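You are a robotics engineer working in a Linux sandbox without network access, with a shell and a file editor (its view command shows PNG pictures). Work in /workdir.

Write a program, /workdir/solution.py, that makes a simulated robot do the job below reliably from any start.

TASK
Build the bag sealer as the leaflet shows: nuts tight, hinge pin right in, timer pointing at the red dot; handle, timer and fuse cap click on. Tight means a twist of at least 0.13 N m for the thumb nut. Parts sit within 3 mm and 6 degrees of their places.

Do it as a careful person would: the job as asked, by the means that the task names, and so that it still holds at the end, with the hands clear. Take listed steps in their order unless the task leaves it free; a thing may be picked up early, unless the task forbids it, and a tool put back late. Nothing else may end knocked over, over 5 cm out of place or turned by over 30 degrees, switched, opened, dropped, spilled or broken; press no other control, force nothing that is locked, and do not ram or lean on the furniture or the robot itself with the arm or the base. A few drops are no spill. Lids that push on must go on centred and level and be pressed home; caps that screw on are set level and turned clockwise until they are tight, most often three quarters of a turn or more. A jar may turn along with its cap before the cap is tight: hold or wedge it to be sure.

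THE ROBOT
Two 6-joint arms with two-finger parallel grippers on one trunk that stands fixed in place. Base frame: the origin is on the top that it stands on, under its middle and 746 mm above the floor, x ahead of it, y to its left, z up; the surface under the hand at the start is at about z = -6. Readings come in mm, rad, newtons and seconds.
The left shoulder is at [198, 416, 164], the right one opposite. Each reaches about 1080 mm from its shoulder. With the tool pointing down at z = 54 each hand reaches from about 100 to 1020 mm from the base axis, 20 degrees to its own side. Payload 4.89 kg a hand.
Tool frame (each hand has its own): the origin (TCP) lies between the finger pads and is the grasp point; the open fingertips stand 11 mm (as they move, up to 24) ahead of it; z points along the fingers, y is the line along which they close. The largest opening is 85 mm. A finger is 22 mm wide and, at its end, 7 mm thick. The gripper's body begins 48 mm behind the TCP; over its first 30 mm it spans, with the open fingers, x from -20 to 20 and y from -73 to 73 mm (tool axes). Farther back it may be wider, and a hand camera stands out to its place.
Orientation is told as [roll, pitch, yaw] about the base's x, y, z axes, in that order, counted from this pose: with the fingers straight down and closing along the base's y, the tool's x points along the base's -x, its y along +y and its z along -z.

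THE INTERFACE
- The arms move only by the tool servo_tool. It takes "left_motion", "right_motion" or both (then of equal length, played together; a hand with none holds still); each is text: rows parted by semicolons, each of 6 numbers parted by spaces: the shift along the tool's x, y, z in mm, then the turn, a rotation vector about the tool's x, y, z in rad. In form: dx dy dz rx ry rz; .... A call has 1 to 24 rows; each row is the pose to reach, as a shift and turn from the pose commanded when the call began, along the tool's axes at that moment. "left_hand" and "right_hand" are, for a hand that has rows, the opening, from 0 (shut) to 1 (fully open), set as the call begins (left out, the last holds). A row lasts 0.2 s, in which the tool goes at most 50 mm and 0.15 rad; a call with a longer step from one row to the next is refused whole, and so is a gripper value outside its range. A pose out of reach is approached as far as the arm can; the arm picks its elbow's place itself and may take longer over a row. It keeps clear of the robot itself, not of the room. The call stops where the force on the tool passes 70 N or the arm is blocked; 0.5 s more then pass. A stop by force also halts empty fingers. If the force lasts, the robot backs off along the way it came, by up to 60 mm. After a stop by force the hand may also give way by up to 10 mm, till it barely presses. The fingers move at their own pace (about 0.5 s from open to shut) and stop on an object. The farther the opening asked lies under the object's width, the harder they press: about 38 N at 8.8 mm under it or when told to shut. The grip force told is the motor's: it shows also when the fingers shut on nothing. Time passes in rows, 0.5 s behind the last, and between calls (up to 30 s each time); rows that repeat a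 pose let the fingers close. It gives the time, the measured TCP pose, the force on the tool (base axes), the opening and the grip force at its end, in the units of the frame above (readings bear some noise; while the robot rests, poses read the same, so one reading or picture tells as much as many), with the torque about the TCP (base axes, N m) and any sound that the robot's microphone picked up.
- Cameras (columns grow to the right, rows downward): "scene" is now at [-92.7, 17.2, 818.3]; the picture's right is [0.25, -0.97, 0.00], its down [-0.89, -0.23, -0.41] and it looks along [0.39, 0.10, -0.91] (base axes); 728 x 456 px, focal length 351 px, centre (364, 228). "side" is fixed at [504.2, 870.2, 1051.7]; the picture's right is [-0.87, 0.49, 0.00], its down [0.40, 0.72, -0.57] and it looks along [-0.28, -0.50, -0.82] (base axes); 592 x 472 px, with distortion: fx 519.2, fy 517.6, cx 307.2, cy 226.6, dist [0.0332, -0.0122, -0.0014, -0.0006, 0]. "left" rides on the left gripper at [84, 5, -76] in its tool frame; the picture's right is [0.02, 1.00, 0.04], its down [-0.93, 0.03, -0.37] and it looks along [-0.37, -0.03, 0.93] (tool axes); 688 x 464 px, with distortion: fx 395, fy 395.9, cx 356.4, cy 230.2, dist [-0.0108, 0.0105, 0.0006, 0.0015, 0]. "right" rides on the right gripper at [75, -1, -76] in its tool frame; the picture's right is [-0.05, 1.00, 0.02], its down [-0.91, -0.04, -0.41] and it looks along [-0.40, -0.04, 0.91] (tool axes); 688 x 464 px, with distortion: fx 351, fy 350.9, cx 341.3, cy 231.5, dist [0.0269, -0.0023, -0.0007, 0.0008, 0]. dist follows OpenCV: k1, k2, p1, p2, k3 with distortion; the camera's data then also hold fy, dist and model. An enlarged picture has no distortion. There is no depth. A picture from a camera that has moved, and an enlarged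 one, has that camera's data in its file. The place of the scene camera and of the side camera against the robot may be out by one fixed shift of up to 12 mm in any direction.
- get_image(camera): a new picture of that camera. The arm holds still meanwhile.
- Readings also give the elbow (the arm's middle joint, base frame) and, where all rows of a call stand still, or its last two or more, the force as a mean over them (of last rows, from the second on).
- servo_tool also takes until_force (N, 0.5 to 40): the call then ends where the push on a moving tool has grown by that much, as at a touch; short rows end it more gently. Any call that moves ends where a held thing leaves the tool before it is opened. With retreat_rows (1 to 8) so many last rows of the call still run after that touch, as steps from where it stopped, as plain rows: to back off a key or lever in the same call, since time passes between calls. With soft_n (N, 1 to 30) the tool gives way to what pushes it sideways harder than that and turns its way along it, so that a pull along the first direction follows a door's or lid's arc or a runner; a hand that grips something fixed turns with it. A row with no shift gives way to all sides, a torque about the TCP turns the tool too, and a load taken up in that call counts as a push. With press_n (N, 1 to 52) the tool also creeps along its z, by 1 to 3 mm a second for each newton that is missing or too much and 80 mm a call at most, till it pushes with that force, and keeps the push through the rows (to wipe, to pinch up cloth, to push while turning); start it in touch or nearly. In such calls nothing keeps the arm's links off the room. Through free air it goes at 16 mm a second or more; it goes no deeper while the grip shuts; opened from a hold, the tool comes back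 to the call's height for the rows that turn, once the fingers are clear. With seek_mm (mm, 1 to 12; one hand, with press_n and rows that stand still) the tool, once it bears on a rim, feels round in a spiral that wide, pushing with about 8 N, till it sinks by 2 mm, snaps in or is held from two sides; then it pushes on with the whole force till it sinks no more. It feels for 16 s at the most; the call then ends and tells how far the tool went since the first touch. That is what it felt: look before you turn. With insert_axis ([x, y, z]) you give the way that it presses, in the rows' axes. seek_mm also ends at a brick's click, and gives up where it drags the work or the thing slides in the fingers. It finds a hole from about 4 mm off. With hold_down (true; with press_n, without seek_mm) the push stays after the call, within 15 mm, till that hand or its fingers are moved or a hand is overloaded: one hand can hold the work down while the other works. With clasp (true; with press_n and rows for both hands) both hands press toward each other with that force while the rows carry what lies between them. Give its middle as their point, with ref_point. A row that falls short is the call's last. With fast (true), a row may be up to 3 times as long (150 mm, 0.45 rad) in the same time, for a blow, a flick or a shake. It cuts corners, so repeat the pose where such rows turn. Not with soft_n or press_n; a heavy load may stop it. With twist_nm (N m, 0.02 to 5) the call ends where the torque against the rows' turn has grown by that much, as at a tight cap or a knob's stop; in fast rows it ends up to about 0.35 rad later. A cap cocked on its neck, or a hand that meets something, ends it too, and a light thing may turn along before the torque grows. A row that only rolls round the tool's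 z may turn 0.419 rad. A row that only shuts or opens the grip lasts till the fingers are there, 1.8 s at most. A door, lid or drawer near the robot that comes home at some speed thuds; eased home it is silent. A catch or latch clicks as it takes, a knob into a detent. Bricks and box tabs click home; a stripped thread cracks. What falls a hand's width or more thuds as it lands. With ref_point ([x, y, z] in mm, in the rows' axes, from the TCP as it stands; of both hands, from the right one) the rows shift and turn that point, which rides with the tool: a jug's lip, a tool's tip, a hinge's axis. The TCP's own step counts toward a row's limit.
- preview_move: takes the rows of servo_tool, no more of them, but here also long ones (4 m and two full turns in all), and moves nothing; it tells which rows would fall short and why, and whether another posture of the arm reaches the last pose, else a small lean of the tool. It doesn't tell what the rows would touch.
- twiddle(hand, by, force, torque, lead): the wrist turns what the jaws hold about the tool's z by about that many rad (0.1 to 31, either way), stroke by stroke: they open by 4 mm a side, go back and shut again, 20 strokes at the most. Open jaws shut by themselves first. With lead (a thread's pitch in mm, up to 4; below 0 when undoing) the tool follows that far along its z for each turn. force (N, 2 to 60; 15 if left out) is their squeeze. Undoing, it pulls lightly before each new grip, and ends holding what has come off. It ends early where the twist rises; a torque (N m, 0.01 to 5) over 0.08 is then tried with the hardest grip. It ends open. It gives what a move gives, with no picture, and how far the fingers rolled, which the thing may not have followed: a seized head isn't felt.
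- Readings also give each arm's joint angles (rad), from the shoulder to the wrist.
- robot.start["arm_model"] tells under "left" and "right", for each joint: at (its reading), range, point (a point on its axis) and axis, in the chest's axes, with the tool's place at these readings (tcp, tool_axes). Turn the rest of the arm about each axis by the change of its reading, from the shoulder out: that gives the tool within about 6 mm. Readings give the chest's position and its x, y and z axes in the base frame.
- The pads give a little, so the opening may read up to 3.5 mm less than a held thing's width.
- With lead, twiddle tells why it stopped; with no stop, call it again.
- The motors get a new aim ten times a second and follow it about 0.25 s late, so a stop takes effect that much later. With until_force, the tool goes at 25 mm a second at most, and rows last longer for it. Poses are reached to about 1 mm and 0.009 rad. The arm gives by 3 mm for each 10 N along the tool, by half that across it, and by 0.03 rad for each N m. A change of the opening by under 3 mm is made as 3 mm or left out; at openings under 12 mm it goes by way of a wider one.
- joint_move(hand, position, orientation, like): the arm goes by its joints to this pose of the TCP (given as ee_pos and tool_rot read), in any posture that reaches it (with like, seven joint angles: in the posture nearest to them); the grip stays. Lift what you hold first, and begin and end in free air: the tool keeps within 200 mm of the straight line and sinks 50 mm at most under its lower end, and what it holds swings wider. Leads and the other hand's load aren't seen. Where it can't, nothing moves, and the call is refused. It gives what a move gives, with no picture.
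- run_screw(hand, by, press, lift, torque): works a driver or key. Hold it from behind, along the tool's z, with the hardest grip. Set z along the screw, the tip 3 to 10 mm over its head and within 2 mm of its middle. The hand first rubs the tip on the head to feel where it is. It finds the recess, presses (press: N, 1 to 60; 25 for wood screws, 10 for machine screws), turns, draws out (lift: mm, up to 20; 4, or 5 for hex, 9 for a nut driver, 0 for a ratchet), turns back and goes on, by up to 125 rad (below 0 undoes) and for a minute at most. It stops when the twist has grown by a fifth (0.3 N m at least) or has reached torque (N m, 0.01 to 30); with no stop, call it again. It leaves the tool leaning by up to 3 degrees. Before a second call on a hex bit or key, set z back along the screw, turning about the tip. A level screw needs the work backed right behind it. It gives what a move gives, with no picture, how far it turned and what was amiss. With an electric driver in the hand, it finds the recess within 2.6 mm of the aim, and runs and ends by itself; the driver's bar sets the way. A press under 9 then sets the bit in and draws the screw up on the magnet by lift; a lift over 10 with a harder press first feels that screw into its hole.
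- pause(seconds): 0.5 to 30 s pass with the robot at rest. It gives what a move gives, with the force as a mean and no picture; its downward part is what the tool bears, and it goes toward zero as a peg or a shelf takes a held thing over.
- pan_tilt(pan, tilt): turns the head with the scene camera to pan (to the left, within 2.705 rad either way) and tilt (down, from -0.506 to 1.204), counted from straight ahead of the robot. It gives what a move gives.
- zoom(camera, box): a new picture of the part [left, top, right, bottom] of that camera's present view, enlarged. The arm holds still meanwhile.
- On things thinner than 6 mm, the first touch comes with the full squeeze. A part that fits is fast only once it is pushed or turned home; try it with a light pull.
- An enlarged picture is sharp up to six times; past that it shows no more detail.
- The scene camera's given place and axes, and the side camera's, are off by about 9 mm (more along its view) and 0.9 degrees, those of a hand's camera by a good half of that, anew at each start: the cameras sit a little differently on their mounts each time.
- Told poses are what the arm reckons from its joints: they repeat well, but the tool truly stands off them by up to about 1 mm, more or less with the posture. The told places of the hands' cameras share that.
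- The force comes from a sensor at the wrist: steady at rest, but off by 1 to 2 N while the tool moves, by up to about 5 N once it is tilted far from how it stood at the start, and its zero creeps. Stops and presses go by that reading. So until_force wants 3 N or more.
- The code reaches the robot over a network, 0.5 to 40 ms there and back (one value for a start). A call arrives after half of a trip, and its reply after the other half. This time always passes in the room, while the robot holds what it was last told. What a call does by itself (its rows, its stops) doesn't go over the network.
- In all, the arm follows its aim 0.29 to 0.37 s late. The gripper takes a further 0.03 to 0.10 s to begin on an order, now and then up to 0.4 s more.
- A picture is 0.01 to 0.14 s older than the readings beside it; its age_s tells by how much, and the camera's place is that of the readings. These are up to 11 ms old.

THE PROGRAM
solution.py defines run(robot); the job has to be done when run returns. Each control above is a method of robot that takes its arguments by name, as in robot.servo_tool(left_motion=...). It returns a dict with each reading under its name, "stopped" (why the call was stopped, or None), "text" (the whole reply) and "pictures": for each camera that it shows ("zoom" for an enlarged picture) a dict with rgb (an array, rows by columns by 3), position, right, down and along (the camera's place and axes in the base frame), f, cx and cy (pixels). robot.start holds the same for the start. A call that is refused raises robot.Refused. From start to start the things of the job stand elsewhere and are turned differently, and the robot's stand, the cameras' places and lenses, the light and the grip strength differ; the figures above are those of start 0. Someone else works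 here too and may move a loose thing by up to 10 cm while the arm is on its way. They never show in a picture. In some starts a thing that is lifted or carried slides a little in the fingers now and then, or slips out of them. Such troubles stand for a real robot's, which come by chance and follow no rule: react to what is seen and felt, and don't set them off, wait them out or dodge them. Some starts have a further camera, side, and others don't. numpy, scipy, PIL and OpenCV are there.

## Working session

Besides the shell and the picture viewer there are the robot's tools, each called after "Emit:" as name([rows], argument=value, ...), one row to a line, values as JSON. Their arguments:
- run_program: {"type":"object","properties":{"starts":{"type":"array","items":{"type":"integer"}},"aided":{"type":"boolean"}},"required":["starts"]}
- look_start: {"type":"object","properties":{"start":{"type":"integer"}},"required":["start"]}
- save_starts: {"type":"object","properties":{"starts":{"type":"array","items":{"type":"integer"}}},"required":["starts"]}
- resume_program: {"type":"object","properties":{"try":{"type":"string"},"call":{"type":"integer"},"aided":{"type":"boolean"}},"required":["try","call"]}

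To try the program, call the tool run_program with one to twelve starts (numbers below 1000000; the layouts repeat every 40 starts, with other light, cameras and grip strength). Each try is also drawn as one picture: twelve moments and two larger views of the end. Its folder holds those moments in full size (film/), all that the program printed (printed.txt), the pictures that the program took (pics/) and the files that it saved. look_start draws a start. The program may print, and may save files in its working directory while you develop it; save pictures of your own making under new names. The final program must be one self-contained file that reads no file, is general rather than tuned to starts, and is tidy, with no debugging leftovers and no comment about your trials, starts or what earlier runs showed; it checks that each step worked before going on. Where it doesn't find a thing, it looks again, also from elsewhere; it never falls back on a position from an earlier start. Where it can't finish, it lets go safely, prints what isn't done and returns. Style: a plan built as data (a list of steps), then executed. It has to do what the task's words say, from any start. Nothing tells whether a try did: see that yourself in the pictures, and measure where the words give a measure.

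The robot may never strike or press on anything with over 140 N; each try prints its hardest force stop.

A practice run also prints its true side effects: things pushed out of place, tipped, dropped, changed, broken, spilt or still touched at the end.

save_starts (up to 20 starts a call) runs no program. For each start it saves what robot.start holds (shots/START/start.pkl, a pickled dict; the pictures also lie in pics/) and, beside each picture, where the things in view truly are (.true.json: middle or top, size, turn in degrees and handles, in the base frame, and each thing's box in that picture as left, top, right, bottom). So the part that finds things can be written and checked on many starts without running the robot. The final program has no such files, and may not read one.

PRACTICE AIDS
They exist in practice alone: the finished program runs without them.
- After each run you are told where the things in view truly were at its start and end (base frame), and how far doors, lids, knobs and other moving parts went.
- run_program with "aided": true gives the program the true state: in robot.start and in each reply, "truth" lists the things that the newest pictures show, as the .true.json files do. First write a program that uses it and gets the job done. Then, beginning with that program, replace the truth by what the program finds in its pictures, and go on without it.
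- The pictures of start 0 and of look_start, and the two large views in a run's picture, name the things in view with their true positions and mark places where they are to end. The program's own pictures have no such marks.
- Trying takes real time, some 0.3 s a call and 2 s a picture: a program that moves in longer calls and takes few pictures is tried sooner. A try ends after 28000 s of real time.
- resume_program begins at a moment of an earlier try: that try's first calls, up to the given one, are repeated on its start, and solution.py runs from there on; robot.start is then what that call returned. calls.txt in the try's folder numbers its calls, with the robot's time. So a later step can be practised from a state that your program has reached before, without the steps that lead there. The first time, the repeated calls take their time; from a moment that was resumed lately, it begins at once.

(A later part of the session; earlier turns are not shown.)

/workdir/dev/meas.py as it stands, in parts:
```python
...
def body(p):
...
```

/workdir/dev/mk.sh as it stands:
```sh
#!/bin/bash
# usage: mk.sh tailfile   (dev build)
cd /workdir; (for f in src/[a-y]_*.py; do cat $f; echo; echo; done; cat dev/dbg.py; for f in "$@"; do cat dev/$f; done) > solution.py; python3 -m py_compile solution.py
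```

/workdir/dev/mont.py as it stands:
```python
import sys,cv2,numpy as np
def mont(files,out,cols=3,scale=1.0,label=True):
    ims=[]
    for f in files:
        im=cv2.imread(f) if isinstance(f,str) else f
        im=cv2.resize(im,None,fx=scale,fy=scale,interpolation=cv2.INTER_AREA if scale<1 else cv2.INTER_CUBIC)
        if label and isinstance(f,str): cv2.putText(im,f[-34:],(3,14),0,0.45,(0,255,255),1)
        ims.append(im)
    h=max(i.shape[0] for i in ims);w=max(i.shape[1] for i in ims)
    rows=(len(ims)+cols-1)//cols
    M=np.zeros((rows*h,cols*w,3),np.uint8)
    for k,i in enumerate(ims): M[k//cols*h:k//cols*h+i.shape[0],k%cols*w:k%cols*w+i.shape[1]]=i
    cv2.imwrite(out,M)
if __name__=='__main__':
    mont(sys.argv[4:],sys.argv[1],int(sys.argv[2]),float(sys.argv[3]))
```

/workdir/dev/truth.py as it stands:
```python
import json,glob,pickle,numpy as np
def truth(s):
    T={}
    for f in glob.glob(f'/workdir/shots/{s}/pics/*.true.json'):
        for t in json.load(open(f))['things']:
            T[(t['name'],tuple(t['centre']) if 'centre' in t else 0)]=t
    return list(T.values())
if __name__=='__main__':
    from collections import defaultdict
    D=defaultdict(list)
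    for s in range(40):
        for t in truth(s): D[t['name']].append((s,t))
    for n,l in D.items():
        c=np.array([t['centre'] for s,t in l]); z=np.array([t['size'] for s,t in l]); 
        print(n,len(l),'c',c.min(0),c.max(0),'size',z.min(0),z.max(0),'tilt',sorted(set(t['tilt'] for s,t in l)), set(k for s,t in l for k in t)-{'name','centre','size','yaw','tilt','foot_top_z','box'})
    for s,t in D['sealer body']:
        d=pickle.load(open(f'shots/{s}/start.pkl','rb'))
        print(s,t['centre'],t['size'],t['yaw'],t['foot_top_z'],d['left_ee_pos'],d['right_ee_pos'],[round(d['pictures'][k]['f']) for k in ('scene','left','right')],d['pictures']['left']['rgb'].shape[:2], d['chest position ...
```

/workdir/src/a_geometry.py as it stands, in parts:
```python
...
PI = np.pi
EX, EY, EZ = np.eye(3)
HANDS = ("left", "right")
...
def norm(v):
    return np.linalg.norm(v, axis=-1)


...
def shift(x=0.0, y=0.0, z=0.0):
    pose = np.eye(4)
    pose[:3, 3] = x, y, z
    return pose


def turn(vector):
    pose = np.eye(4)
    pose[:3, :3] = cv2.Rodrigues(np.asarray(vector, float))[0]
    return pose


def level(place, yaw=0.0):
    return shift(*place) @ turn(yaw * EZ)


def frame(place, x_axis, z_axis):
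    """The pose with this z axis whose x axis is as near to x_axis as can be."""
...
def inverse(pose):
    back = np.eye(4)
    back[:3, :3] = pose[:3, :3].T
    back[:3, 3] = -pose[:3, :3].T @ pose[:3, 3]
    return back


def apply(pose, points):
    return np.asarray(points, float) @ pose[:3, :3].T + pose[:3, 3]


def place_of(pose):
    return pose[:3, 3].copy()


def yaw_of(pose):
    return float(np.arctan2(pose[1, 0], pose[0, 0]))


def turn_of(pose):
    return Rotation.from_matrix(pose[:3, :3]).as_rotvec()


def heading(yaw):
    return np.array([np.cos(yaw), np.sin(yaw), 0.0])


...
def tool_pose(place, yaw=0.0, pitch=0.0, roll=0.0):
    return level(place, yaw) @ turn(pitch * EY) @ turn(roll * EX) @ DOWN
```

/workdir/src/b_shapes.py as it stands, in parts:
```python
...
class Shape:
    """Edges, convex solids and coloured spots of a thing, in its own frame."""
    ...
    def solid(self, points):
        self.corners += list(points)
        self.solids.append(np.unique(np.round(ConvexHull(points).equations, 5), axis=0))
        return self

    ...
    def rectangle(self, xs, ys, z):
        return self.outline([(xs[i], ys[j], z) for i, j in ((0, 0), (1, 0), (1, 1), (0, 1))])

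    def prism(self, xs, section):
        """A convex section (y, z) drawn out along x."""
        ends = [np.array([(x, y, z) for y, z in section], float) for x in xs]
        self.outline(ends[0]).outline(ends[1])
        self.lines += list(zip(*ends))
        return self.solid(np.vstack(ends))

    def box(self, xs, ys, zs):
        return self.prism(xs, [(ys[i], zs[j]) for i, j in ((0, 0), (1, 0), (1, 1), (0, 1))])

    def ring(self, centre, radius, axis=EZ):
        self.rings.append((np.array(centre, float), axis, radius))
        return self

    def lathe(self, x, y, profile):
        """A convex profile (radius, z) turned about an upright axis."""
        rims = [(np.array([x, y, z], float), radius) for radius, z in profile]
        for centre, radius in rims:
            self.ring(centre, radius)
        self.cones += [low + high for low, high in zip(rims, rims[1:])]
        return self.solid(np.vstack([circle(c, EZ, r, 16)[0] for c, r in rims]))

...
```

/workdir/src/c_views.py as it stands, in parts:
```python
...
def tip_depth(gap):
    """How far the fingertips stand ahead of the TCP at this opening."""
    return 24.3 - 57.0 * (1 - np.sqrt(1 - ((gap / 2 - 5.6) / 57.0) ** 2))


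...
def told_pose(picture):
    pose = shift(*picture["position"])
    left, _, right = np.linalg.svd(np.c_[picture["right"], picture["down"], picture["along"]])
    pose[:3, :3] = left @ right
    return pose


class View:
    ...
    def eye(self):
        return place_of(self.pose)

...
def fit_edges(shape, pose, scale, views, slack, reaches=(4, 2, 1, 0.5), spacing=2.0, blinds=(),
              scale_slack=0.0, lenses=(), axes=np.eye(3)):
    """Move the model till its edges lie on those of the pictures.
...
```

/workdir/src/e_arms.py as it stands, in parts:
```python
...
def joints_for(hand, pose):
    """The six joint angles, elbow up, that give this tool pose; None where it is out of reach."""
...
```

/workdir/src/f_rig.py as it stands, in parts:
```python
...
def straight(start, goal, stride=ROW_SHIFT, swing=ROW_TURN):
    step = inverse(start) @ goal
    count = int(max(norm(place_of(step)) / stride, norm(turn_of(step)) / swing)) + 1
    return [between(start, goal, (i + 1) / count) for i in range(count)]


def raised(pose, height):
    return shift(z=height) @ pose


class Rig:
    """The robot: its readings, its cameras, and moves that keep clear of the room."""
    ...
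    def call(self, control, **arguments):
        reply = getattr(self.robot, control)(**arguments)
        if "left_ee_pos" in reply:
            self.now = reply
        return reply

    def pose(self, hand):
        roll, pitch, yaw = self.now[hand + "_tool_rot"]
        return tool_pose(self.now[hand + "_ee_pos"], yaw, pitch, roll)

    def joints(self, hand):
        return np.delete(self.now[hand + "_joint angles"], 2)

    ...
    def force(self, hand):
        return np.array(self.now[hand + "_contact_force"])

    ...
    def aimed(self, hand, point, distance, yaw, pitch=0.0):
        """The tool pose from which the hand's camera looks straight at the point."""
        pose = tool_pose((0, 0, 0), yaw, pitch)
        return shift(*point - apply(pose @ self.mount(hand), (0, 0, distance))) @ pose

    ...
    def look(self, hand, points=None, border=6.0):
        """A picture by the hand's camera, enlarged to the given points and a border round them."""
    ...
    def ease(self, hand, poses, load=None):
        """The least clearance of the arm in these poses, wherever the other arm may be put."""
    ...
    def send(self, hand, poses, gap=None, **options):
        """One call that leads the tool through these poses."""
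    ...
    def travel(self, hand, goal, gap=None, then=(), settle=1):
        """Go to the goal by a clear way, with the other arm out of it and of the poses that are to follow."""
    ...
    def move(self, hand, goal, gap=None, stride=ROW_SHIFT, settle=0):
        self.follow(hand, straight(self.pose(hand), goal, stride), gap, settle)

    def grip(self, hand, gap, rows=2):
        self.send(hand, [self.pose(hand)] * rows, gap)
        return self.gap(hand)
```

View /tmp/m.png

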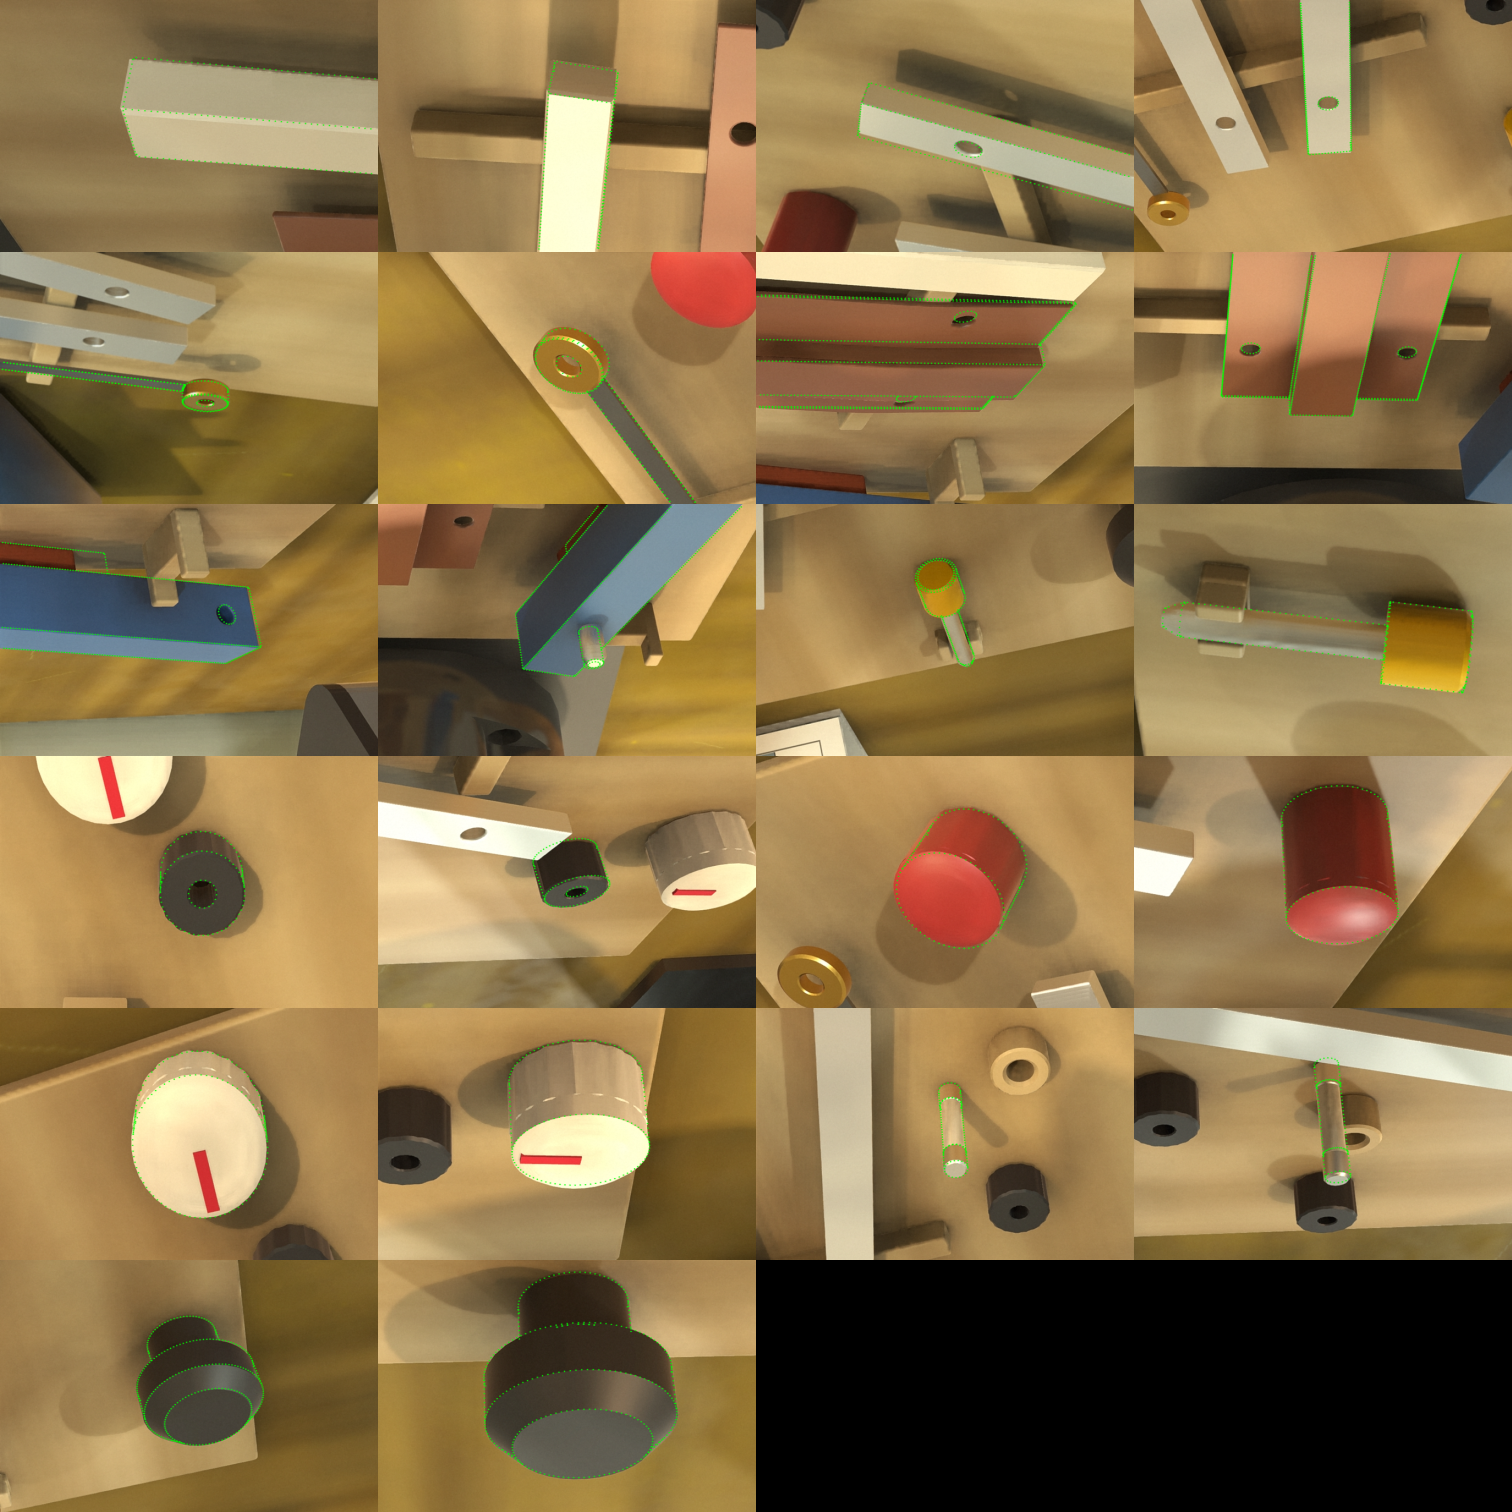

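```bash
cd /workdir; cat > src/d_parts.py <<'E'
# ---------------------------------------------------------------- the sealer and its parts
# All sizes are those of a 300 mm body; the pictures tell by how much the real set is smaller or larger.

DECK = 58.0
STUDS = [(-24 + x, 20 + y) for x, y in ((-70, -25), (70, 25), (70, -25), (-70, 25))]


def body_shape(rough):
    """The body; its rounded outer edges serve only for a rough fit."""
    shape = Shape().solid([(i * x, j * y, z) for x, y, z in ((150, 62, 0), (150, 62, 55.5), (147.5, 59.5, DECK))
                           for i in (-1, 1) for j in (-1, 1)])
    if rough:
        shape.rectangle((-149, 149), (-61.2, 61.2), 57).rectangle((-149.7, 149.7), (-61.8, 61.8), 1)
    shape.rectangle((-125.65, 77.65), (11.33, 28.67), DECK)
    for x, y in STUDS:
        shape.lathe(x, y, [(2.5, DECK), (2.5, 73.2), (1.5, 75)])
    for side in (-1, 1):
        shape.lathe(side * 110 - 24, 20, [(6, DECK), (6, 63)]).lathe(side * 110 - 24, 20, [(2, 63), (2, 68), (1.2, 70)])
        cheek = ((10.5, DECK), (16.5, DECK), (16.5, 103), (13.5, 103), (10.5, 97.7))
        shape.prism((105, 144), [(20 + side * y, z) for y, z in cheek]).ring((125, 20 + side * 16.5, 87), 3.7, EY)
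    shape.box((105, 119), (9.5, 30.5), (DECK, 75.8)).box((136.3, 140.3), (9.5, 30.5), (DECK, 90.7))
    shape.lathe(-24, -39, [(3, DECK), (3, 68.2), (2.2, 70.2)]).ring((-44, -39, 58.6), 3.5)
    shape.lathe(31, -44, [(5, DECK), (5, 61.2), (3, 63.3)])
    return shape.lathe(-127, -44, [(6.9, DECK), (6.9, 75)]).ring((-127, -44, 75), 3.6)


BODY, ROUGH_BODY = body_shape(False), body_shape(True)


def strip_shape():
    shape = Shape().box((-103.5, 103.5), (-2.8, 2.8), (0.3, 0.9))
    for x in (-110, 110):
        shape.lathe(x, 0, [(6.85, 0.3), (6.8, 4.7)]).ring((x, 0, 4.9), 2.55)
    return shape


def cover_shape():
    shape = Shape().box((-98, 98), (-33, 33), (0, 0.6)).box((-98, 98), (-10.5, 10.5), (0.6, 7))
    for x, y in itertools.product((-70, 70), (-25, 25)):
        shape.ring((x, y, 0.6), 2.95)
    return shape


def clamp_shape():
    shape = Shape().box((-94.9, 94.9), (-6.9, 6.9), (0, 6))
    for x, z in itertools.product((-70, 70), (0, 6)):
        shape.ring((x, 0, z), 3.1)
    return shape


def arm_shape():
    shape = Shape().box((-140.5, 140.5), (-9.9, 9.9), (10.1, 31.8)).box((-110, 69), (-4.6, 4.6), (0.2, 10.1))
    shape.lathe(-111.5, 0, [(3.4, 31.8), (3.4, 41.8), (2.2, 44)])
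    return shape.ring((128.5, -9.9, 21), 3.5, EY).ring((128.5, 9.9, 21), 3.5, EY)


SHAPES = {
    "insulating bar": Shape().box((-100, 100), (-6.8, 6.8), (0.3, 11.7)),
    "heating strip": strip_shape(),
    "non-stick cover": cover_shape(),
    "clamp strip": clamp_shape(),
    "pressure arm": arm_shape(),
    "thumb nut": Shape().lathe(0, 0, [(8.75, 0.1), (8.75, 11.9)]).ring((0, 0, 11.9), 2.9).ring((0, 0, 0.1), 2.9),
    "ceramic fuse": Shape().lathe(0, 0, [(3.05, 0.2), (3.05, 6.4), (3.05, 25.6), (3.05, 31.8)]),
    "timer knob": Shape().lathe(0, 0, [(12.9, 0.2), (12.85, 16.4)]),
    "fuse cap": Shape().lathe(0, 0, [(10.35, 0.2), (10.35, 22.5)]).ring((0, 0, 0.2), 7.6),
    "hinge pin": Shape().lathe(0, 0, [(1.65, 0), (3, 3.1), (3, 38)]).lathe(0, 0, [(7, 38), (7, 51.6)]),
    "arm handle": Shape().lathe(0, 0, [(10.95, 0.2), (10.95, 12.3)]).ring((0, 0, 0.2), 4.3)
                         .lathe(0, 0, [(10.95, 12.3), (17.95, 16.8), (17.95, 26.8), (13, 31.9)]),
}
E
sed -n 1,30p runs/006_start9/printed.txt | cut -c1-260; python3 - <<'E'
import pickle
d=pickle.load(open('/workdir/shots/9/start.pkl','rb'))
print([j['range'] for j in d['arm_model']['right']['joints']] if 'joints' in d['arm_model']['right'] else d['arm_model']['right'])
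import numpy as np
E
```

```text
   #1 t=3.5 servo_tool {} l n=10 p=[450.5, 299.9, 199.9] r=[0.0, 0.0, 0.0] F=[0.3, 0.0, -0.4] T=[0.0, 0.05, 0.0] gap=85.2/0.0 
   #2 t=4.9 servo_tool {'left_hand': 1.0} l n=4 p=[450.5, 299.9, 199.9] r=[0.0, 0.0, 0.0] F=[0.2, -0.1, -0.1] T=[0.01, 0.03, 0.0] gap=85.2/0.0 
   #6 t=6.7 servo_tool {'left_hand': 0.706} l n=4 p=[450.5, 299.9, 199.9] r=[0.0, 0.0, 0.0] F=[0.6, -0.1, -0.2] T=[0.0, 0.08, -0.01] gap=60.5/0.0 
   #10 t=8.5 servo_tool {'left_hand': 0.471} l n=4 p=[450.5, 299.9, 199.8] r=[0.0, 0.0, 0.0] F=[0.4, 0.0, -0.3] T=[-0.01, 0.05, 0.0] gap=40.3/0.1 
   #14 t=10.3 servo_tool {'left_hand': 0.235} l n=4 p=[450.5, 299.9, 199.8] r=[0.0, 0.0, 0.0] F=[0.5, 0.2, 0.0] T=[-0.04, 0.07, 0.0] gap=20.4/0.2 
   #18 t=12.2 servo_tool {'left_hand': 0.094} l n=4 p=[450.6, 299.9, 199.8] r=[0.0, 0.0, 0.0] F=[0.3, 0.1, -0.2] T=[-0.04, 0.05, 0.01] gap=8.9/0.1 
   #22 t=13.9 servo_tool {'left_hand': 0.0} l n=4 p=[450.5, 299.9, 199.7] r=[0.0, 0.0, 0.0] F=[0.6, -0.1, -0.1] T=[0.0, 0.08, 0.0] gap=0.0/35.0 
   #26 t=16.2 servo_tool {'left_hand': 1.0} l n=4 p=[450.6, 299.9, 199.7] r=[0.0, 0.0, 0.0] F=[0.2, 0.1, -0.1] T=[-0.02, 0.02, 0.0] gap=85.2/0.1 
   #30 t=18.6 servo_tool {} r n=8 p=[449.4, -300.1, 199.5] r=[0.0, 0.0, 0.002] F=[-0.7, 0.4, 0.1] T=[-0.05, -0.08, 0.01] gap=85.2/0.0 
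   #31 t=20.0 servo_tool {'right_hand': 1.0} r n=4 p=[449.5, -300.0, 199.5] r=[0.0, 0.0, 0.002] F=[-0.6, 0.2, 0.0] T=[-0.01, -0.06, 0.0] gap=85.2/0.0 
   #35 t=21.8 servo_tool {'right_hand': 0.706} r n=4 p=[449.5, -300.0, 199.5] r=[0.0, 0.0, 0.002] F=[-0.6, 0.1, 0.1] T=[0.0, -0.06, 0.01] gap=60.0/0.1 
   #39 t=23.6 servo_tool {'right_hand': 0.471} r n=4 p=[449.5, -300.0, 199.5] r=[0.0, 0.0, 0.002] F=[-0.7, 0.2, 0.2] T=[-0.01, -0.09, 0.01] gap=40.1/0.1 
   #43 t=25.4 servo_tool {'right_hand': 0.235} r n=4 p=[449.5, -300.0, 199.5] r=[0.0, 0.0, 0.002] F=[-0.6, 0.1, 0.0] T=[0.0, -0.07, 0.0] gap=19.9/0.1 
   #47 t=27.2 servo_tool {'right_hand': 0.094} r n=4 p=[449.5, -300.0, 199.4] r=[0.0, 0.0, 0.002] F=[-0.7, 0.1, 0.1] T=[0.0, -0.08, 0.01] gap=8.4/0.0 
   #51 t=29.0 servo_tool {'right_hand': 0.0} r n=4 p=[449.5, -300.0, 199.4] r=[0.0, 0.0, 0.002] F=[-0.7, 0.0, 0.3] T=[0.01, -0.09, 0.0] gap=0.0/35.0 
   #55 t=31.0 servo_tool {'right_hand': 1.0} r n=4 p=[449.5, -300.0, 199.3] r=[0.0, 0.0, 0.002] F=[-0.7, 0.3, 0.0] T=[-0.03, -0.08, 0.01] gap=84.7/0.0 
   #59 t=36.7 servo_tool {} l n=24 p=[304.8, -93.5, 188.6] r=[0.004, -0.002, 1.99] F=[0.2, 0.5, -0.2] T=[-0.07, 0.04, 0.01] gap=85.2/0.1 
   #60 t=37.5 servo_tool {} l n=1 p=[305.7, -94.0, 190.0] r=[-0.002, 0.005, 1.99] F=[-0.2, 0.4, -0.3] T=[-0.05, -0.02, 0.0] gap=85.2/0.0 
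   #66 t=43.3 servo_tool {} l n=24 p=[256.2, -78.7, 167.8] r=[0.002, -0.355, 0.419] F=[0.6, 0.6, -0.3] T=[-0.07, 0.03, -0.03] gap=85.2/0.1 
   #71 t=47.7 servo_tool {} l n=18 p=[294.6, 8.8, 164.7] r=[0.002, -0.499, -1.154] F=[-0.2, 1.3, -0.9] T=[-0.2, -0.06, -0.03] gap=85.2/0.0 
   #77 t=51.5 servo_tool {} l n=14 p=[232.2, -129.4, 287.0] r=[-0.003, 0.348, -1.155] F=[0.6, -0.7, -0.6] T=[0.12, 0.07, 0.04] gap=85.2/0.0 
   #83 t=55.2 servo_tool {} l n=14 p=[214.1, -130.3, 162.0] r=[-0.004, -0.002, -2.717] F=[-0.1, -0.1, 0.3] T=[0.0, -0.03, 0.02] gap=85.2/0.1 
   #87 t=58.5 servo_tool {} l n=12 p=[485.4, 148.1, 277.6] r=[0.005, -0.002, -1.958] F=[-0.3, -0.3, -0.2] T=[0.04, -0.06, 0.01] gap=85.2/0.1 
   #88 t=64.0 servo_tool {} r n=24 p=[329.4, -84.1, 185.6] r=[-0.002, 0.003, 1.986] F=[0.7, 0.0, -0.3] T=[0.03, 0.1, 0.01] gap=84.7/0.1 
   #94 t=67.9 servo_tool {} r n=15 p=[266.8, -100.1, 163.1] r=[0.005, -0.349, 0.417] F=[0.9, 0.4, 0.2] T=[-0.06, 0.12, -0.01] gap=84.7/0.0 
   #99 t=72.3 servo_tool {} r n=18 p=[272.3, -3.0, 159.9] r=[-0.002, -0.503, -1.154] F=[-0.6, -0.3, -0.4] T=[-0.02, -0.03, 0.08] gap=84.7/0.0 
   #105 t=75.0 servo_tool {} r n=9 p=[198.9, -140.2, 282.0] r=[0.003, 0.347, -1.148] F=[0.4, 0.4, -0.4] T=[0.02, 0.03, 0.01] gap=84.7/0.1 
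   #111 t=80.8 servo_tool {} r n=24 p=[209.1, -119.7, 193.9] r=[0.012, -0.11, 2.177] F=[0.0, -0.2, 0.5] T=[0.03, -0.01, 0.01] gap=84.7/0.1 
   #112 t=83.8 servo_tool {} r n=12 p=[205.3, -110.1, 157.1] r=[0.004, 0.002, -2.726] F=[-0.1, -0.4, 0.5] T=[0.07, -0.01, 0.0] gap=84.7/0.1 
   #116 t=86.5 servo_tool {} l n=8 p=[562.9, 385.4, 277.2] r=[0.002, -0.002, -1.461] F=[-0.4, -0.1, -0.1] T=[0.01, -0.07, 0.02] gap=85.2/0.0 
{'at': [0.17279, 0.31259, 0.0, 1.39958, 1.71199, 1.57062, 0.17226], 'range': [[-2.96706, 2.96706], [-1.65806, 1.95477], [0.0, 0.0], [0.03491, 2.86234], [-1.15192, 4.76475], [-2.96706, 2.96706], [-3.05433, 3.05433]], 'point': [[60.0, -420.0, 0.0], [36.3, -284.1, 0.0], [36.3, -284.1, 0.0], [187.5, -390.6, 404.4], [569.8, -323.9, 349.3], [548.0, -198.8, 349.3], [646.5, -181.6, 249.2]], 'axis': [[0.0, 0.0, 1.0], [-0.1719, 0.9851, 0.0], [0.0, 0.0, 0.0], [-0.1719, 0.9851, 0.0], [0.1719, -0.9851, 0.0], [-0.9851, -0.1719, 0.0001], [-0.0001, 0.0001, -1.0]], 'slides': [False, False, False, False, False, False, False], 'tcp': [646.5, -181.6, 107.2], 'tool_axes': [[-1.0, -0.0006, 0.0001], [-0.0006, 1.0, 0.0001], [-0.0001, 0.0001, -1.0]]}
```

```bash
cd /workdir/dev; python3 - <<'E'
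from env import *
R=[]
for s in list(range(40))+[40,46,48,86,1046,5002]:
    d=pickle.load(open(f'/workdir/shots/{s}/start.pkl','rb'))
    for h in HANDS:
        r=d[h+'_tool_rot']; T=tool_pose(d[h+'_ee_pos'],r[2],r[1],r[0]); p=d['pictures'][h]; M=inverse(T)@told_pose(p)
        # x range visible at z=+20
        out=[]
        for v in (0,p['rgb'].shape[0]):
            ray=M[:3,:3]@np.array([0,(v-p['cy'])/p['f'],1]); out.append(M[0,3]+ray[0]*(20-M[2,3])/ray[2])
        R.append([*place_of(M),p['f'],*p['rgb'].shape[:2],*out,np.degrees(np.arcsin(M[0,2]))])
R=np.array(R); print(R.min(0),R.max(0),np.percentile(R,10,axis=0),sep='\n')
E
```

```text
[  73.35   -6.4   -82.77  348.8   464.    688.     73.29 -112.44  -30.41]
[ 86.23   7.97 -66.7  468.2  464.   688.   100.54 -26.08 -20.7 ]
[ 75.83  -5.19 -81.21 371.57 464.   688.    78.42 -88.59 -29.4 ]
```

```bash
cd /workdir; cat > dev/dbg.py <<'E'

# ---- DEV ONLY
import pickle as _pickle, time as _time, builtins as _bi
_META=[]; _RIG=[None]; TAG=['']; _N=[0]; _LOG=open('log.txt','w'); _T0=_time.time()
np.set_printoptions(precision=2,suppress=True,linewidth=170)
def log(*a):
    _bi.print(*[(round(float(x),3) if isinstance(x,(float,np.floating)) else x) for x in a],file=_LOG); _LOG.flush()
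def print(*a):
    _bi.print(*a); log('PRINT',*a)
_call0=Rig.call
def _call(self,control,**a):
    _RIG[0]=self
    try: r=_call0(self,control,**a)
    except Exception as e:
        log('   REFUSED',control,str(e)[:200]); raise
    _N[0]+=1
    if r.get('truth'): self.truth=r['truth']
    if control in('get_image','zoom'):
        h=a['camera']
        _META.append(dict(tag=TAG[0],cam=h,call=_N[0],now={k:v for k,v in self.now.items() if k not in('pictures','text','arm_model','truth')},truth=r.get('truth'),error=self.lenses[h].error.copy() if h in self.lenses else None,base=getattr(self.lenses.get(h),'base',np.eye(4)).copy()))
        log(f"   pic {len(_META)-1} {h} {a.get('box','')}")
    else:
        hs=[h for h in HANDS if h+'_motion' in a or a.get('hand')==h]
        extra=[l for l in r['text'].split('\n') if not l.startswith(('left_','right_','time_s','chest','head','stops so far')) and 'joints allow' not in l]
        log(f"   #{_N[0]} t={r.get('time_s')} {control[:5]}",*[f"{k.split('_')[-1] if 'hand' in k else k}={round(v*(85 if k.endswith('_hand') else 1),2) if isinstance(v,float) else v}" for k,v in a.items() if 'motion' not in k],*[f"{h[0]} n={a.get(h+'_motion','').count(';')+1} p={r[h+'_ee_pos']} r={r[h+'_tool_rot']} F={r[h+'_contact_force']} T={r[h+'_ft_torque']} gap={r[h+'_finger_gap']}/{r[h+'_grip_force']}".replace(', ',',') for h in hs],' | '.join(extra))
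    return r
Rig.call=_call
def _dump(**k):
    log('real time',_time.time()-_T0,'cpu',_time.process_time())
    _pickle.dump(dict(meta=_META,**k),open('meta.pkl','wb'))
E
cat > dev/x_phys.py <<'E'
from scipy.optimize import least_squares
def run(robot):
    rig=Rig(robot)
    try: go(rig,robot)
    finally: _dump(truth=robot.start['truth'])
def go(rig,robot):
    T={}
    for t in robot.start['truth']: T.setdefault(t['name'],[]).append(t)
    B=T['sealer body'][0]; s=B['size'][0]/300; a=np.radians(B['yaw']); P0=level([*B['centre'][:2],B['foot_top_z'][0]],a)
    rig.clutter=np.array([[*apply(P0,(x,y,60)),45] for x in range(-120,121,40) for y in(-25,25)])
    h='left'
    L=[]
    for X,dist,yaw,pitch in [((40,0,60),230,a+PI/2,0),((40,0,60),220,a,-.35),((40,0,60),230,a-PI/2,-.5),((0,0,60),330,a-PI/2,.35),((-40,0,60),200,a+PI,0)]:
        X=apply(P0,X)
        e,y=max((rig.ease(h,[rig.aimed(h,X,dist,yaw+d,pitch)])-20*abs(d),yaw+d) for d in (0,.3,-.3,.6,-.6))
        if e<15: continue
        rig.travel(h,rig.aimed(h,X,dist,y,pitch),settle=2)
        v=rig.look(h); f=fit_edges(ROUGH_BODY,P0,s,[v],[20,20,20,.01,.01,.2],(14,10,7,5,3,2),4)
        vs=[rig.look(h,apply(f.pose,np.array(p)*s),b) for p,b in (((-80,0,65),50),((90,10,75),45))]
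        f=fit_edges(BODY,f.pose,s,vs,[9,9,9,.03,.03,.03],(3,2,1,.5,.4,.4),1.5); log('station',f.score,f.count)
        L.append((v.told,inverse(v.pose)@f.pose))
    pts=np.array([(-94,20,65),(46,-5,65),(125,20,90),(-24,-39,60),(86,20,65)])
    def res(x):
        E=shift(*x[:3])@turn(x[3:6]); P=P0@level(x[6:9],x[9]); k=1+x[10]
        return np.array([apply(t@E,k*apply(c,pts*s))-apply(P,pts*s*k) for t,c in L]).ravel()
    r=least_squares(res,np.zeros(11)); x=r.x; body=P0@level(x[6:9],x[9]); rig.lenses[h].error=shift(*x[:3])@turn(x[3:6]); s*=1+x[10]
    log('cal',x,r.fun.std(),s,place_of(body))
    fitted=[]
    def sc(P): P=P.copy(); P[:3,3]*=s; return P
    def show(P): return np.r_[place_of(P),np.degrees(turn_of(P))]
    def exact(goal):
        for _ in range(3):
            e=inverse(rig.pose(h))@goal
            if norm(place_of(e))<0.2 and norm(turn_of(e))<0.0016: break
            rig.send(h,[goal]*2)
    def guarded(goal,force,stride=2.0,**k):
        return rig.send(h,straight(rig.pose(h),goal,stride)[:24],until_force=force,**k)
    def blinds(): return [(BODY,body,s)]+[(SHAPES[n],body@p,s) for n,p in fitted]
    def refit(v):
        nonlocal body
        f=fit_edges(BODY,body,s,v,[3,3,.3,0,0,.03],(2,1,.5,.4),1.5,blinds()[1:]); log('body',f.score,f.count,show(inverse(body)@f.pose)); body=f.pose
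    def probe(x,y,z,force=6,yaw=None,over=4):
        yaw=yaw_of(rig.pose(h))+PI if yaw is None else yaw
        G=tool_pose(apply(body,np.array([x,y,z])*s)+tip_depth(0)*EZ,yaw)
        rig.move(h,raised(G,max(15,rig.pose(h)[2,3]-G[2,3])),0,settle=2); rig.move(h,raised(G,12)); guarded(raised(G,-over),force,1.0)
        F=rig.force(h)[2]; log('PROBE',x,y,z,'->',(rig.pose(h)[2,3]-G[2,3])/s+z,F)
        rig.move(h,raised(G,30))
    probe(90,-35,58)
    def job(name,k,H,width,depth,gx,seat,hover,drop,squeeze,force=8):
        TAG[0]=name; log('=====',name,k)
        t=T[name][k]; shape=SHAPES[name]; rnd=t['size'][0]<45
        P=level(t['centre'],np.radians(t['yaw']))@shift(z=-H*s/2); goal=body@sc(seat)
        tips=frame((gx,0,H-depth),EX if gx>=0 else -EX,-EZ)
        if name=='hinge pin':
            P=frame(t['centre'],EZ,-heading(yaw_of(rig.table)))@shift(z=-26*s); rnd=False; tips=frame((-6,0,50.5),-EZ,-EX)
        g=sc(tips)@shift(z=-tip_depth(width*s))
        spins=[turn(q*EZ) for q in (np.arange(12)*PI/6 if rnd else (0,PI) if name not in('hinge pin','pressure arm') else (0,))]
        others=np.array([u['centre']+heading(np.radians(u['yaw']))*q*(u['size'][0]/2 if u['size'][0]>60 else 0) for n in T for u in T[n] if u is not t and not u.get('gone') for q in np.linspace(-1,1,30)])
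        def room(G): return min(norm((others-apply(G,(0,sd*(width/2+8),0)))[:,:2]).min() for sd in (-1,1))
        P=P@max(spins,key=lambda q:min(rig.ease(h,[P@q@g]),40)+min(room(P@q@g),30)*3-3*abs((joints_for(h,P@q@g) if joints_for(h,P@q@g) is not None else [9]*6)[5]))
        G=P@g; C=np.array(shape.corners)*s
        v1=shift(*70*G[:3,1])@rig.aimed(h,np.array(t['centre']),250,yaw_of(G)+PI)
        rig.travel(h,v1,85,settle=2); V=[rig.look(h,apply(P,C),10)]
        rig.move(h,raised(G,60),settle=2); V.append(rig.look(h,apply(P,C),6))
        f=max((fit_edges(shape,P@q,s,V,[3,3,2,0,0,0 if rnd else .1],(4,2,1,.5,.4),1.5) for q in ([np.eye(4),turn(PI*EZ)] if name=='pressure arm' else [np.eye(4)])),key=lambda f:f.score); log('part',f.score,f.count,show(inverse(P)@f.pose)); P=f.pose; G=P@g
        rig.travel(h,raised(G,40),width*s+9); rig.move(h,raised(G,depth+4),settle=1); exact(raised(G,depth+4)); guarded(G,5,3); exact(G)
        rig.grip(h,width*s-squeeze,4); hold=inverse(rig.pose(h))@P
        rig.move(h,raised(G,40),stride=10,settle=1)
        def inhand(hold):
            Q=rig.pose(h)@hold; v=rig.look(h,apply(Q,C),6)
            f=fit_edges(shape,Q,s,[v],[2,.5,1,.005,.03,0 if rnd else .02],(2,1,.5,.3),1,axes=rig.pose(h)[:3,:3]); new=inverse(rig.pose(h))@f.pose
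            log('hold',f.score,f.count,place_of(new)-place_of(hold),np.degrees(turn_of(new@inverse(hold)))); return new
        inhand(hold)
        if name=='timer knob': spins=[turn(-a*EZ)@turn(yaw_of(P)*EZ)@turn((a-np.radians(t['yaw']))*EZ)]
        q=max(spins,key=lambda q:min(rig.ease(h,[goal@q@inverse(hold)]),40)-3*abs((joints_for(h,goal@q@inverse(hold)) if joints_for(h,goal@q@inverse(hold)) is not None else [9]*6)[5]-rig.joints(h)[5]))
        def at(d): return body@sc(seat)@shift(z=d)@q@inverse(hold)
        rig.travel(h,raised(at(hover),70),settle=2); refit([rig.look(h)])
        rig.move(h,at(hover),settle=2); hold=inhand(hold); refit([rig.look(h)])
        exact(at(hover)); guarded(at(drop),force,max(1.2,(hover-drop)/22)); log('REACHED',show(inverse(at(0)@hold)@rig.pose(h)@hold))
        t['gone']=1
        return at,hold,inhand
    def free(width,up=40):
        rig.grip(h,width*s+7,3); rig.move(h,raised(rig.pose(h),up),stride=10)
    def check(name,seat):
        shape=SHAPES[name]; Q=body@sc(seat); C=np.array(shape.corners)*s; V=[]; y=yaw_of(rig.pose(h))+PI; c=apply(Q,C).mean(0)
        for d in (-80,80):
            rig.move(h,shift(*d*heading(y+PI/2))@rig.aimed(h,c,230,y),85,settle=2); V.append(rig.look(h,apply(Q,C),12))
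        refit([rig.look(h)]); Q=body@sc(seat)
        f=max((fit_edges(shape,Q@shift(z=d),s,V,[3,3,4,.05,.05,.05],(3,2,1,.5,.4),1.5,blinds()) for d in (-3,0,4,8)),key=lambda f:f.score)
        log('CHECK',name,f.score,f.count,show(inverse(Q)@f.pose)); fitted.append((name,inverse(body)@f.pose))
    seat=shift(-24,20,51); job('insulating bar',0,12,14,5,30,seat,20,1,5); free(14); probe(-24,20,63,12); check('insulating bar',seat)
    seat=shift(-24,20,63); _,hold,ih=job('heating strip',0,5,5.6,7,42,seat,13,2.8,9); ih(hold); free(5.6); check('heating strip',seat)
    seat=shift(-24,20,58); _,hold,ih=job('non-stick cover',0,7,21,5,5,seat,25,0.5,2); ih(hold); free(21); probe(-24,20,65,4); check('non-stick cover',seat)
    for k,y in enumerate((-5,45)):
        seat=shift(-24,y,59); job('clamp strip',k,6,14,5,5,seat,22,6,6); free(14); probe(-24,y,65); check('clamp strip',seat)
    for k,(x,y) in enumerate(STUDS[:len(T['thumb nut'])][:2]):
        seat=shift(x,y,65); at,hold,ih=job('thumb nut',k,12,17.5,8,0,seat,16,-1,5,4); ih(hold)
        for n in range(4):
            r=rig.call('twiddle',hand=h,by=20,force=20,torque=0.2,lead=0.8); rig.look(h,apply(body@sc(seat),[(0,0,8)]),16)
            if 'twist' in r['text'] or 'tight' in r['text']: break
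        free(17.5); check('thumb nut',seat)
    seat=shift(-127,-44,47); job('ceramic fuse',0,32,6.2,8,0,seat,34,5,9); free(6.2); probe(-127,-44,80,10,over=8); check('ceramic fuse',seat)
    seat=level((-24,-39,59),PI); at,hold,ih=job('timer knob',0,18,25.8,12,0,seat,17,-1,9,6); rig.send(h,[rig.pose(h)]*10,press_n=45);  log('REACHED',show(inverse(at(0)@hold)@rig.pose(h)@hold)); ih(hold); free(25.8); check('timer knob',seat)
    seat=shift(-127,-44,60); at,hold,ih=job('fuse cap',0,24,20.7,14,0,seat,26,-1,9,6); rig.send(h,[rig.pose(h)]*10,press_n=45);  log('REACHED',show(inverse(at(0)@hold)@rig.pose(h)@hold)); ih(hold); free(20.7); check('fuse cap',seat)
    seat=shift(-4.2,20,66); at,hold,ih=job('pressure arm',0,44,20,30,-45,seat,36,-1,9,6); ih(hold); free(20); check('pressure arm',seat)
    seat=frame((125,41.5,87),EZ,-EY); at,hold,ih=job('hinge pin',0,0,14,13,0,seat,44,-1,9,12); ih(hold); guarded(at(-2),30,2.0); log('REACHED',show(inverse(at(0)@hold)@rig.pose(h)@hold)); ih(hold); free(14); check('hinge pin',seat)
    seat=shift(-115,20,98); at,hold,ih=job('arm handle',0,32,35.9,17,0,seat,18,-1,9,6); rig.send(h,[rig.pose(h)]*10,press_n=45);  log('REACHED',show(inverse(at(0)@hold)@rig.pose(h)@hold)); ih(hold); free(35.9); check('arm handle',seat)
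E
dev/mk.sh x_phys.py; cd dev; python3 - <<'E'
from env import *
for s in range(40):
    T=truth(s); b=[t for t in T if t['name']=='sealer body'][0]; a=[t for t in T if t['name']=='pressure arm'][0]
    if all(t['tilt'] in(0,) or t['name']=='hinge pin' for t in T): print(s,len(T),b['centre'],b['yaw'],a['centre'])
E
```

```text
3 16 [371.0, 7.0, 46.0] 127.0 [356.0, -414.0, 27.0]
4 16 [221.0, -85.0, 43.0] -123.0 [340.0, -499.0, 27.0]
7 16 [228.0, -40.0, 48.0] -66.0 [333.0, -436.0, 33.0]
9 16 [258.0, -95.0, 47.0] 24.0 [306.0, -527.0, 26.0]
16 16 [323.0, -26.0, 46.0] 11.0 [183.0, -271.0, 27.0]
17 16 [289.0, -4.0, 48.0] -47.0 [408.0, -415.0, 20.0]
20 16 [309.0, 47.0, 45.0] 175.0 [299.0, -342.0, 29.0]
22 16 [283.0, -144.0, 41.0] -6.0 [323.0, -514.0, 25.0]
23 16 [315.0, -44.0, 44.0] -27.0 [353.0, -483.0, 24.0]
24 16 [356.0, 97.0, 44.0] -82.0 [264.0, -330.0, 28.0]
26 16 [279.0, 109.0, 40.0] -98.0 [145.0, -277.0, 20.0]
27 16 [377.0, -119.0, 44.0] 85.0 [380.0, -515.0, 29.0]
29 16 [246.0, -71.0, 49.0] -140.0 [444.0, -473.0, 29.0]
30 16 [310.0, 104.0, 48.0] 156.0 [148.0, -239.0, 29.0]
31 16 [264.0, -165.0, 44.0] 108.0 [385.0, -557.0, 28.0]
32 16 [266.0, -126.0, 49.0] 71.0 [459.0, -520.0, 29.0]
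33 16 [365.0, 12.0, 48.0] 11.0 [374.0, -208.0, 19.0]
36 16 [335.0, -19.0, 45.0] -167.0 [288.0, -406.0, 18.0]
37 16 [240.0, 61.0, 43.0] 136.0 [160.0, -284.0, 27.0]
38 16 [323.0, -183.0, 46.0] -29.0 [271.0, -573.0, 26.0]
```

Emit:
run_program(starts=[20,24], aided=true)

```text
start 20: the program crashed; ended at 258 s after 209 calls; force stops 1, the hardest at 70 N; side effects: none; picture: runs/007_start20/film.png
truly, at the start (base frame, mm): sealer body middle [309.0, 47.0, 45.0], turned 175.0 degrees; insulating bar middle [311.0, -198.0, 18.0], turned 169.0 degrees; heating strip middle [412.0, 288.0, 15.0], turned 5.0 degrees; non-stick cover middle [316.0, -260.0, 15.0], turned -9.0 degrees; clamp strip middle [424.0, 370.0, 15.0], turned 3.0 degrees; clamp strip middle [416.0, 329.0, 15.0], turned -178.0 degrees; ceramic fuse middle [418.0, 419.0, 20.0], turned 110.0 degrees; pressure arm middle [299.0, -342.0, 29.0], turned -9.0 degrees; hinge pin middle [549.0, 381.0, 12.0], turned -99.0 degrees; thumb nut middle [258.0, 452.0, 2.0], turned 81.0 degrees; thumb nut middle [270.0, 486.0, 2.0], turned -42.0 degrees; thumb nut middle [390.0, 439.0, 11.0], turned 59.0 degrees; thumb nut middle [373.0, 522.0, 2.0], turned 68.0 degrees; fuse cap middle [287.0, 410.0, 16.0], turned 137.0 degrees; timer knob middle [244.0, 366.0, 5.0], turned -169.0 degrees; arm handle middle [556.0, 302.0, 20.0], turned 133.0 degrees
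truly, at the end (base frame, mm): sealer body middle [309.0, 47.0, 45.0], turned 175.0 degrees; insulating bar middle [331.0, 26.0, 50.0], turned 175.0 degrees; heating strip middle [331.0, 26.0, 58.0], turned -5.0 degrees; non-stick cover middle [332.0, 25.0, 54.0], turned -5.0 degrees; clamp strip middle [333.0, 51.0, 63.0], turned -3.0 degrees; clamp strip middle [329.0, 3.0, 55.0], turned 175.0 degrees; ceramic fuse middle [418.0, 419.0, 20.0], turned 110.0 degrees; pressure arm middle [299.0, -342.0, 29.0], turned -9.0 degrees; hinge pin middle [549.0, 381.0, 12.0], turned -99.0 degrees; thumb nut middle [258.0, 452.0, 2.0], turned 81.0 degrees; thumb nut middle [270.0, 486.0, 2.0], turned -42.0 degrees; thumb nut middle [390.0, 439.0, 11.0], turned 59.0 degrees; thumb nut middle [373.0, 522.0, 2.0], turned 68.0 degrees; fuse cap middle [287.0, 410.0, 16.0], turned 137.0 degrees; timer knob middle [244.0, 366.0, 5.0], turned -169.0 degrees; arm handle middle [556.0, 302.0, 20.0], turned 133.0 degrees
Traceback (most recent call last):
  File "solution.py", line 863, in run
    try: go(rig,robot)
         ~~^^^^^^^^^^^
  File "solution.py", line 956, in go
    seat=shift(x,y,65); at,hold,ih=job('thumb nut',k,12,17.5,8,0,seat,16,-1,5,4); ih(hold)
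                                   ~~~^^^^^^^^^^^^^^^^^^^^^^^^^^^^^^^^^^^^^^^^^^
  File "solution.py", line 925, in job
    rig.travel(h,raised(G,40),width*s+9); rig.move(h,raised(G,depth+4),settle=1); exact(raised(G,depth+4)); guarded(G,5,3); exact(G)
    ~~~~~~~~~~^^^^^^^^^^^^^^^^^^^^^^^^^^
  File "solution.py", line 817, in travel
    raise Trouble(f"the {hand} arm has no clear way")
<run_path>.Trouble: the left arm has no clear way

start 24: the program crashed; ended at 64 s after 45 calls; force stops 0; side effects: none; picture: runs/007_start24/film.png
truly, at the start (base frame, mm): sealer body middle [356.0, 97.0, 44.0], turned -82.0 degrees; insulating bar middle [267.0, -186.0, 17.0], turned -10.0 degrees; heating strip middle [349.0, 279.0, 14.0], turned 168.0 degrees; non-stick cover middle [277.0, -246.0, 14.0], turned -6.0 degrees; clamp strip middle [355.0, 367.0, 14.0], turned 178.0 degrees; clamp strip middle [353.0, 327.0, 14.0], turned 178.0 degrees; ceramic fuse middle [341.0, 415.0, 19.0], turned 17.0 degrees; pressure arm middle [264.0, -330.0, 28.0], turned -6.0 degrees; hinge pin middle [479.0, 394.0, 10.0], turned -93.0 degrees; thumb nut middle [221.0, 399.0, 9.0], turned 122.0 degrees; thumb nut middle [248.0, 478.0, 9.0], turned -111.0 degrees; thumb nut middle [364.0, 443.0, 9.0], turned -104.0 degrees; thumb nut middle [294.0, 476.0, 9.0], turned -63.0 degrees; fuse cap middle [491.0, 328.0, 15.0], turned 21.0 degrees; timer knob middle [433.0, 425.0, 12.0], turned -155.0 degrees; arm handle middle [396.0, 514.0, 10.0], turned -15.0 degrees
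truly, at the end (base frame, mm): sealer body middle [356.0, 97.0, 44.0], turned -82.0 degrees; insulating bar middle [394.0, -59.0, 1.0], turned 15.0 degrees; heating strip middle [349.0, 279.0, 14.0], turned 168.0 degrees; non-stick cover middle [277.0, -246.0, 14.0], turned -6.0 degrees; clamp strip middle [355.0, 367.0, 14.0], turned 178.0 degrees; clamp strip middle [353.0, 327.0, 14.0], turned 178.0 degrees; ceramic fuse middle [341.0, 415.0, 19.0], turned 17.0 degrees; pressure arm middle [264.0, -330.0, 28.0], turned -6.0 degrees; hinge pin middle [479.0, 394.0, 10.0], turned -93.0 degrees; thumb nut middle [221.0, 399.0, 9.0], turned 122.0 degrees; thumb nut middle [248.0, 478.0, 9.0], turned -111.0 degrees; thumb nut middle [364.0, 443.0, 9.0], turned -104.0 degrees; thumb nut middle [294.0, 476.0, 9.0], turned -63.0 degrees; fuse cap middle [491.0, 328.0, 15.0], turned 21.0 degrees; timer knob middle [433.0, 425.0, 12.0], turned -155.0 degrees; arm handle middle [396.0, 514.0, 10.0], turned -15.0 degrees
Traceback (most recent call last):
  File "solution.py", line 863, in run
    try: go(rig,robot)
         ~~^^^^^^^^^^^
  File "solution.py", line 950, in go
    seat=shift(-24,20,51); job('insulating bar',0,12,14,5,30,seat,20,1,5); free(14); probe(-24,20,63,12); check('insulating bar',seat)
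                           ~~~^^^^^^^^^^^^^^^^^^^^^^^^^^^^^^^^^^^^^^^^^^^
  File "solution.py", line 936, in job
    rig.travel(h,raised(at(hover),70),settle=2); refit([rig.look(h)])
    ~~~~~~~~~~^^^^^^^^^^^^^^^^^^^^^^^^^^^^^^^^^
  File "solution.py", line 820, in travel
    self.follow(hand, poses, gap, settle)
    ~~~~~~~~~~~^^^^^^^^^^^^^^^^^^^^^^^^^^
  File "solution.py", line 808, in follow
    raise Trouble(f"the {hand} arm was stopped on its way: {reply['stopped']}")
<run_path>.Trouble: the left arm was stopped on its way: stopped in row 12 (left hand): the held thing left the tool; the commanded pose is now the measured one
```

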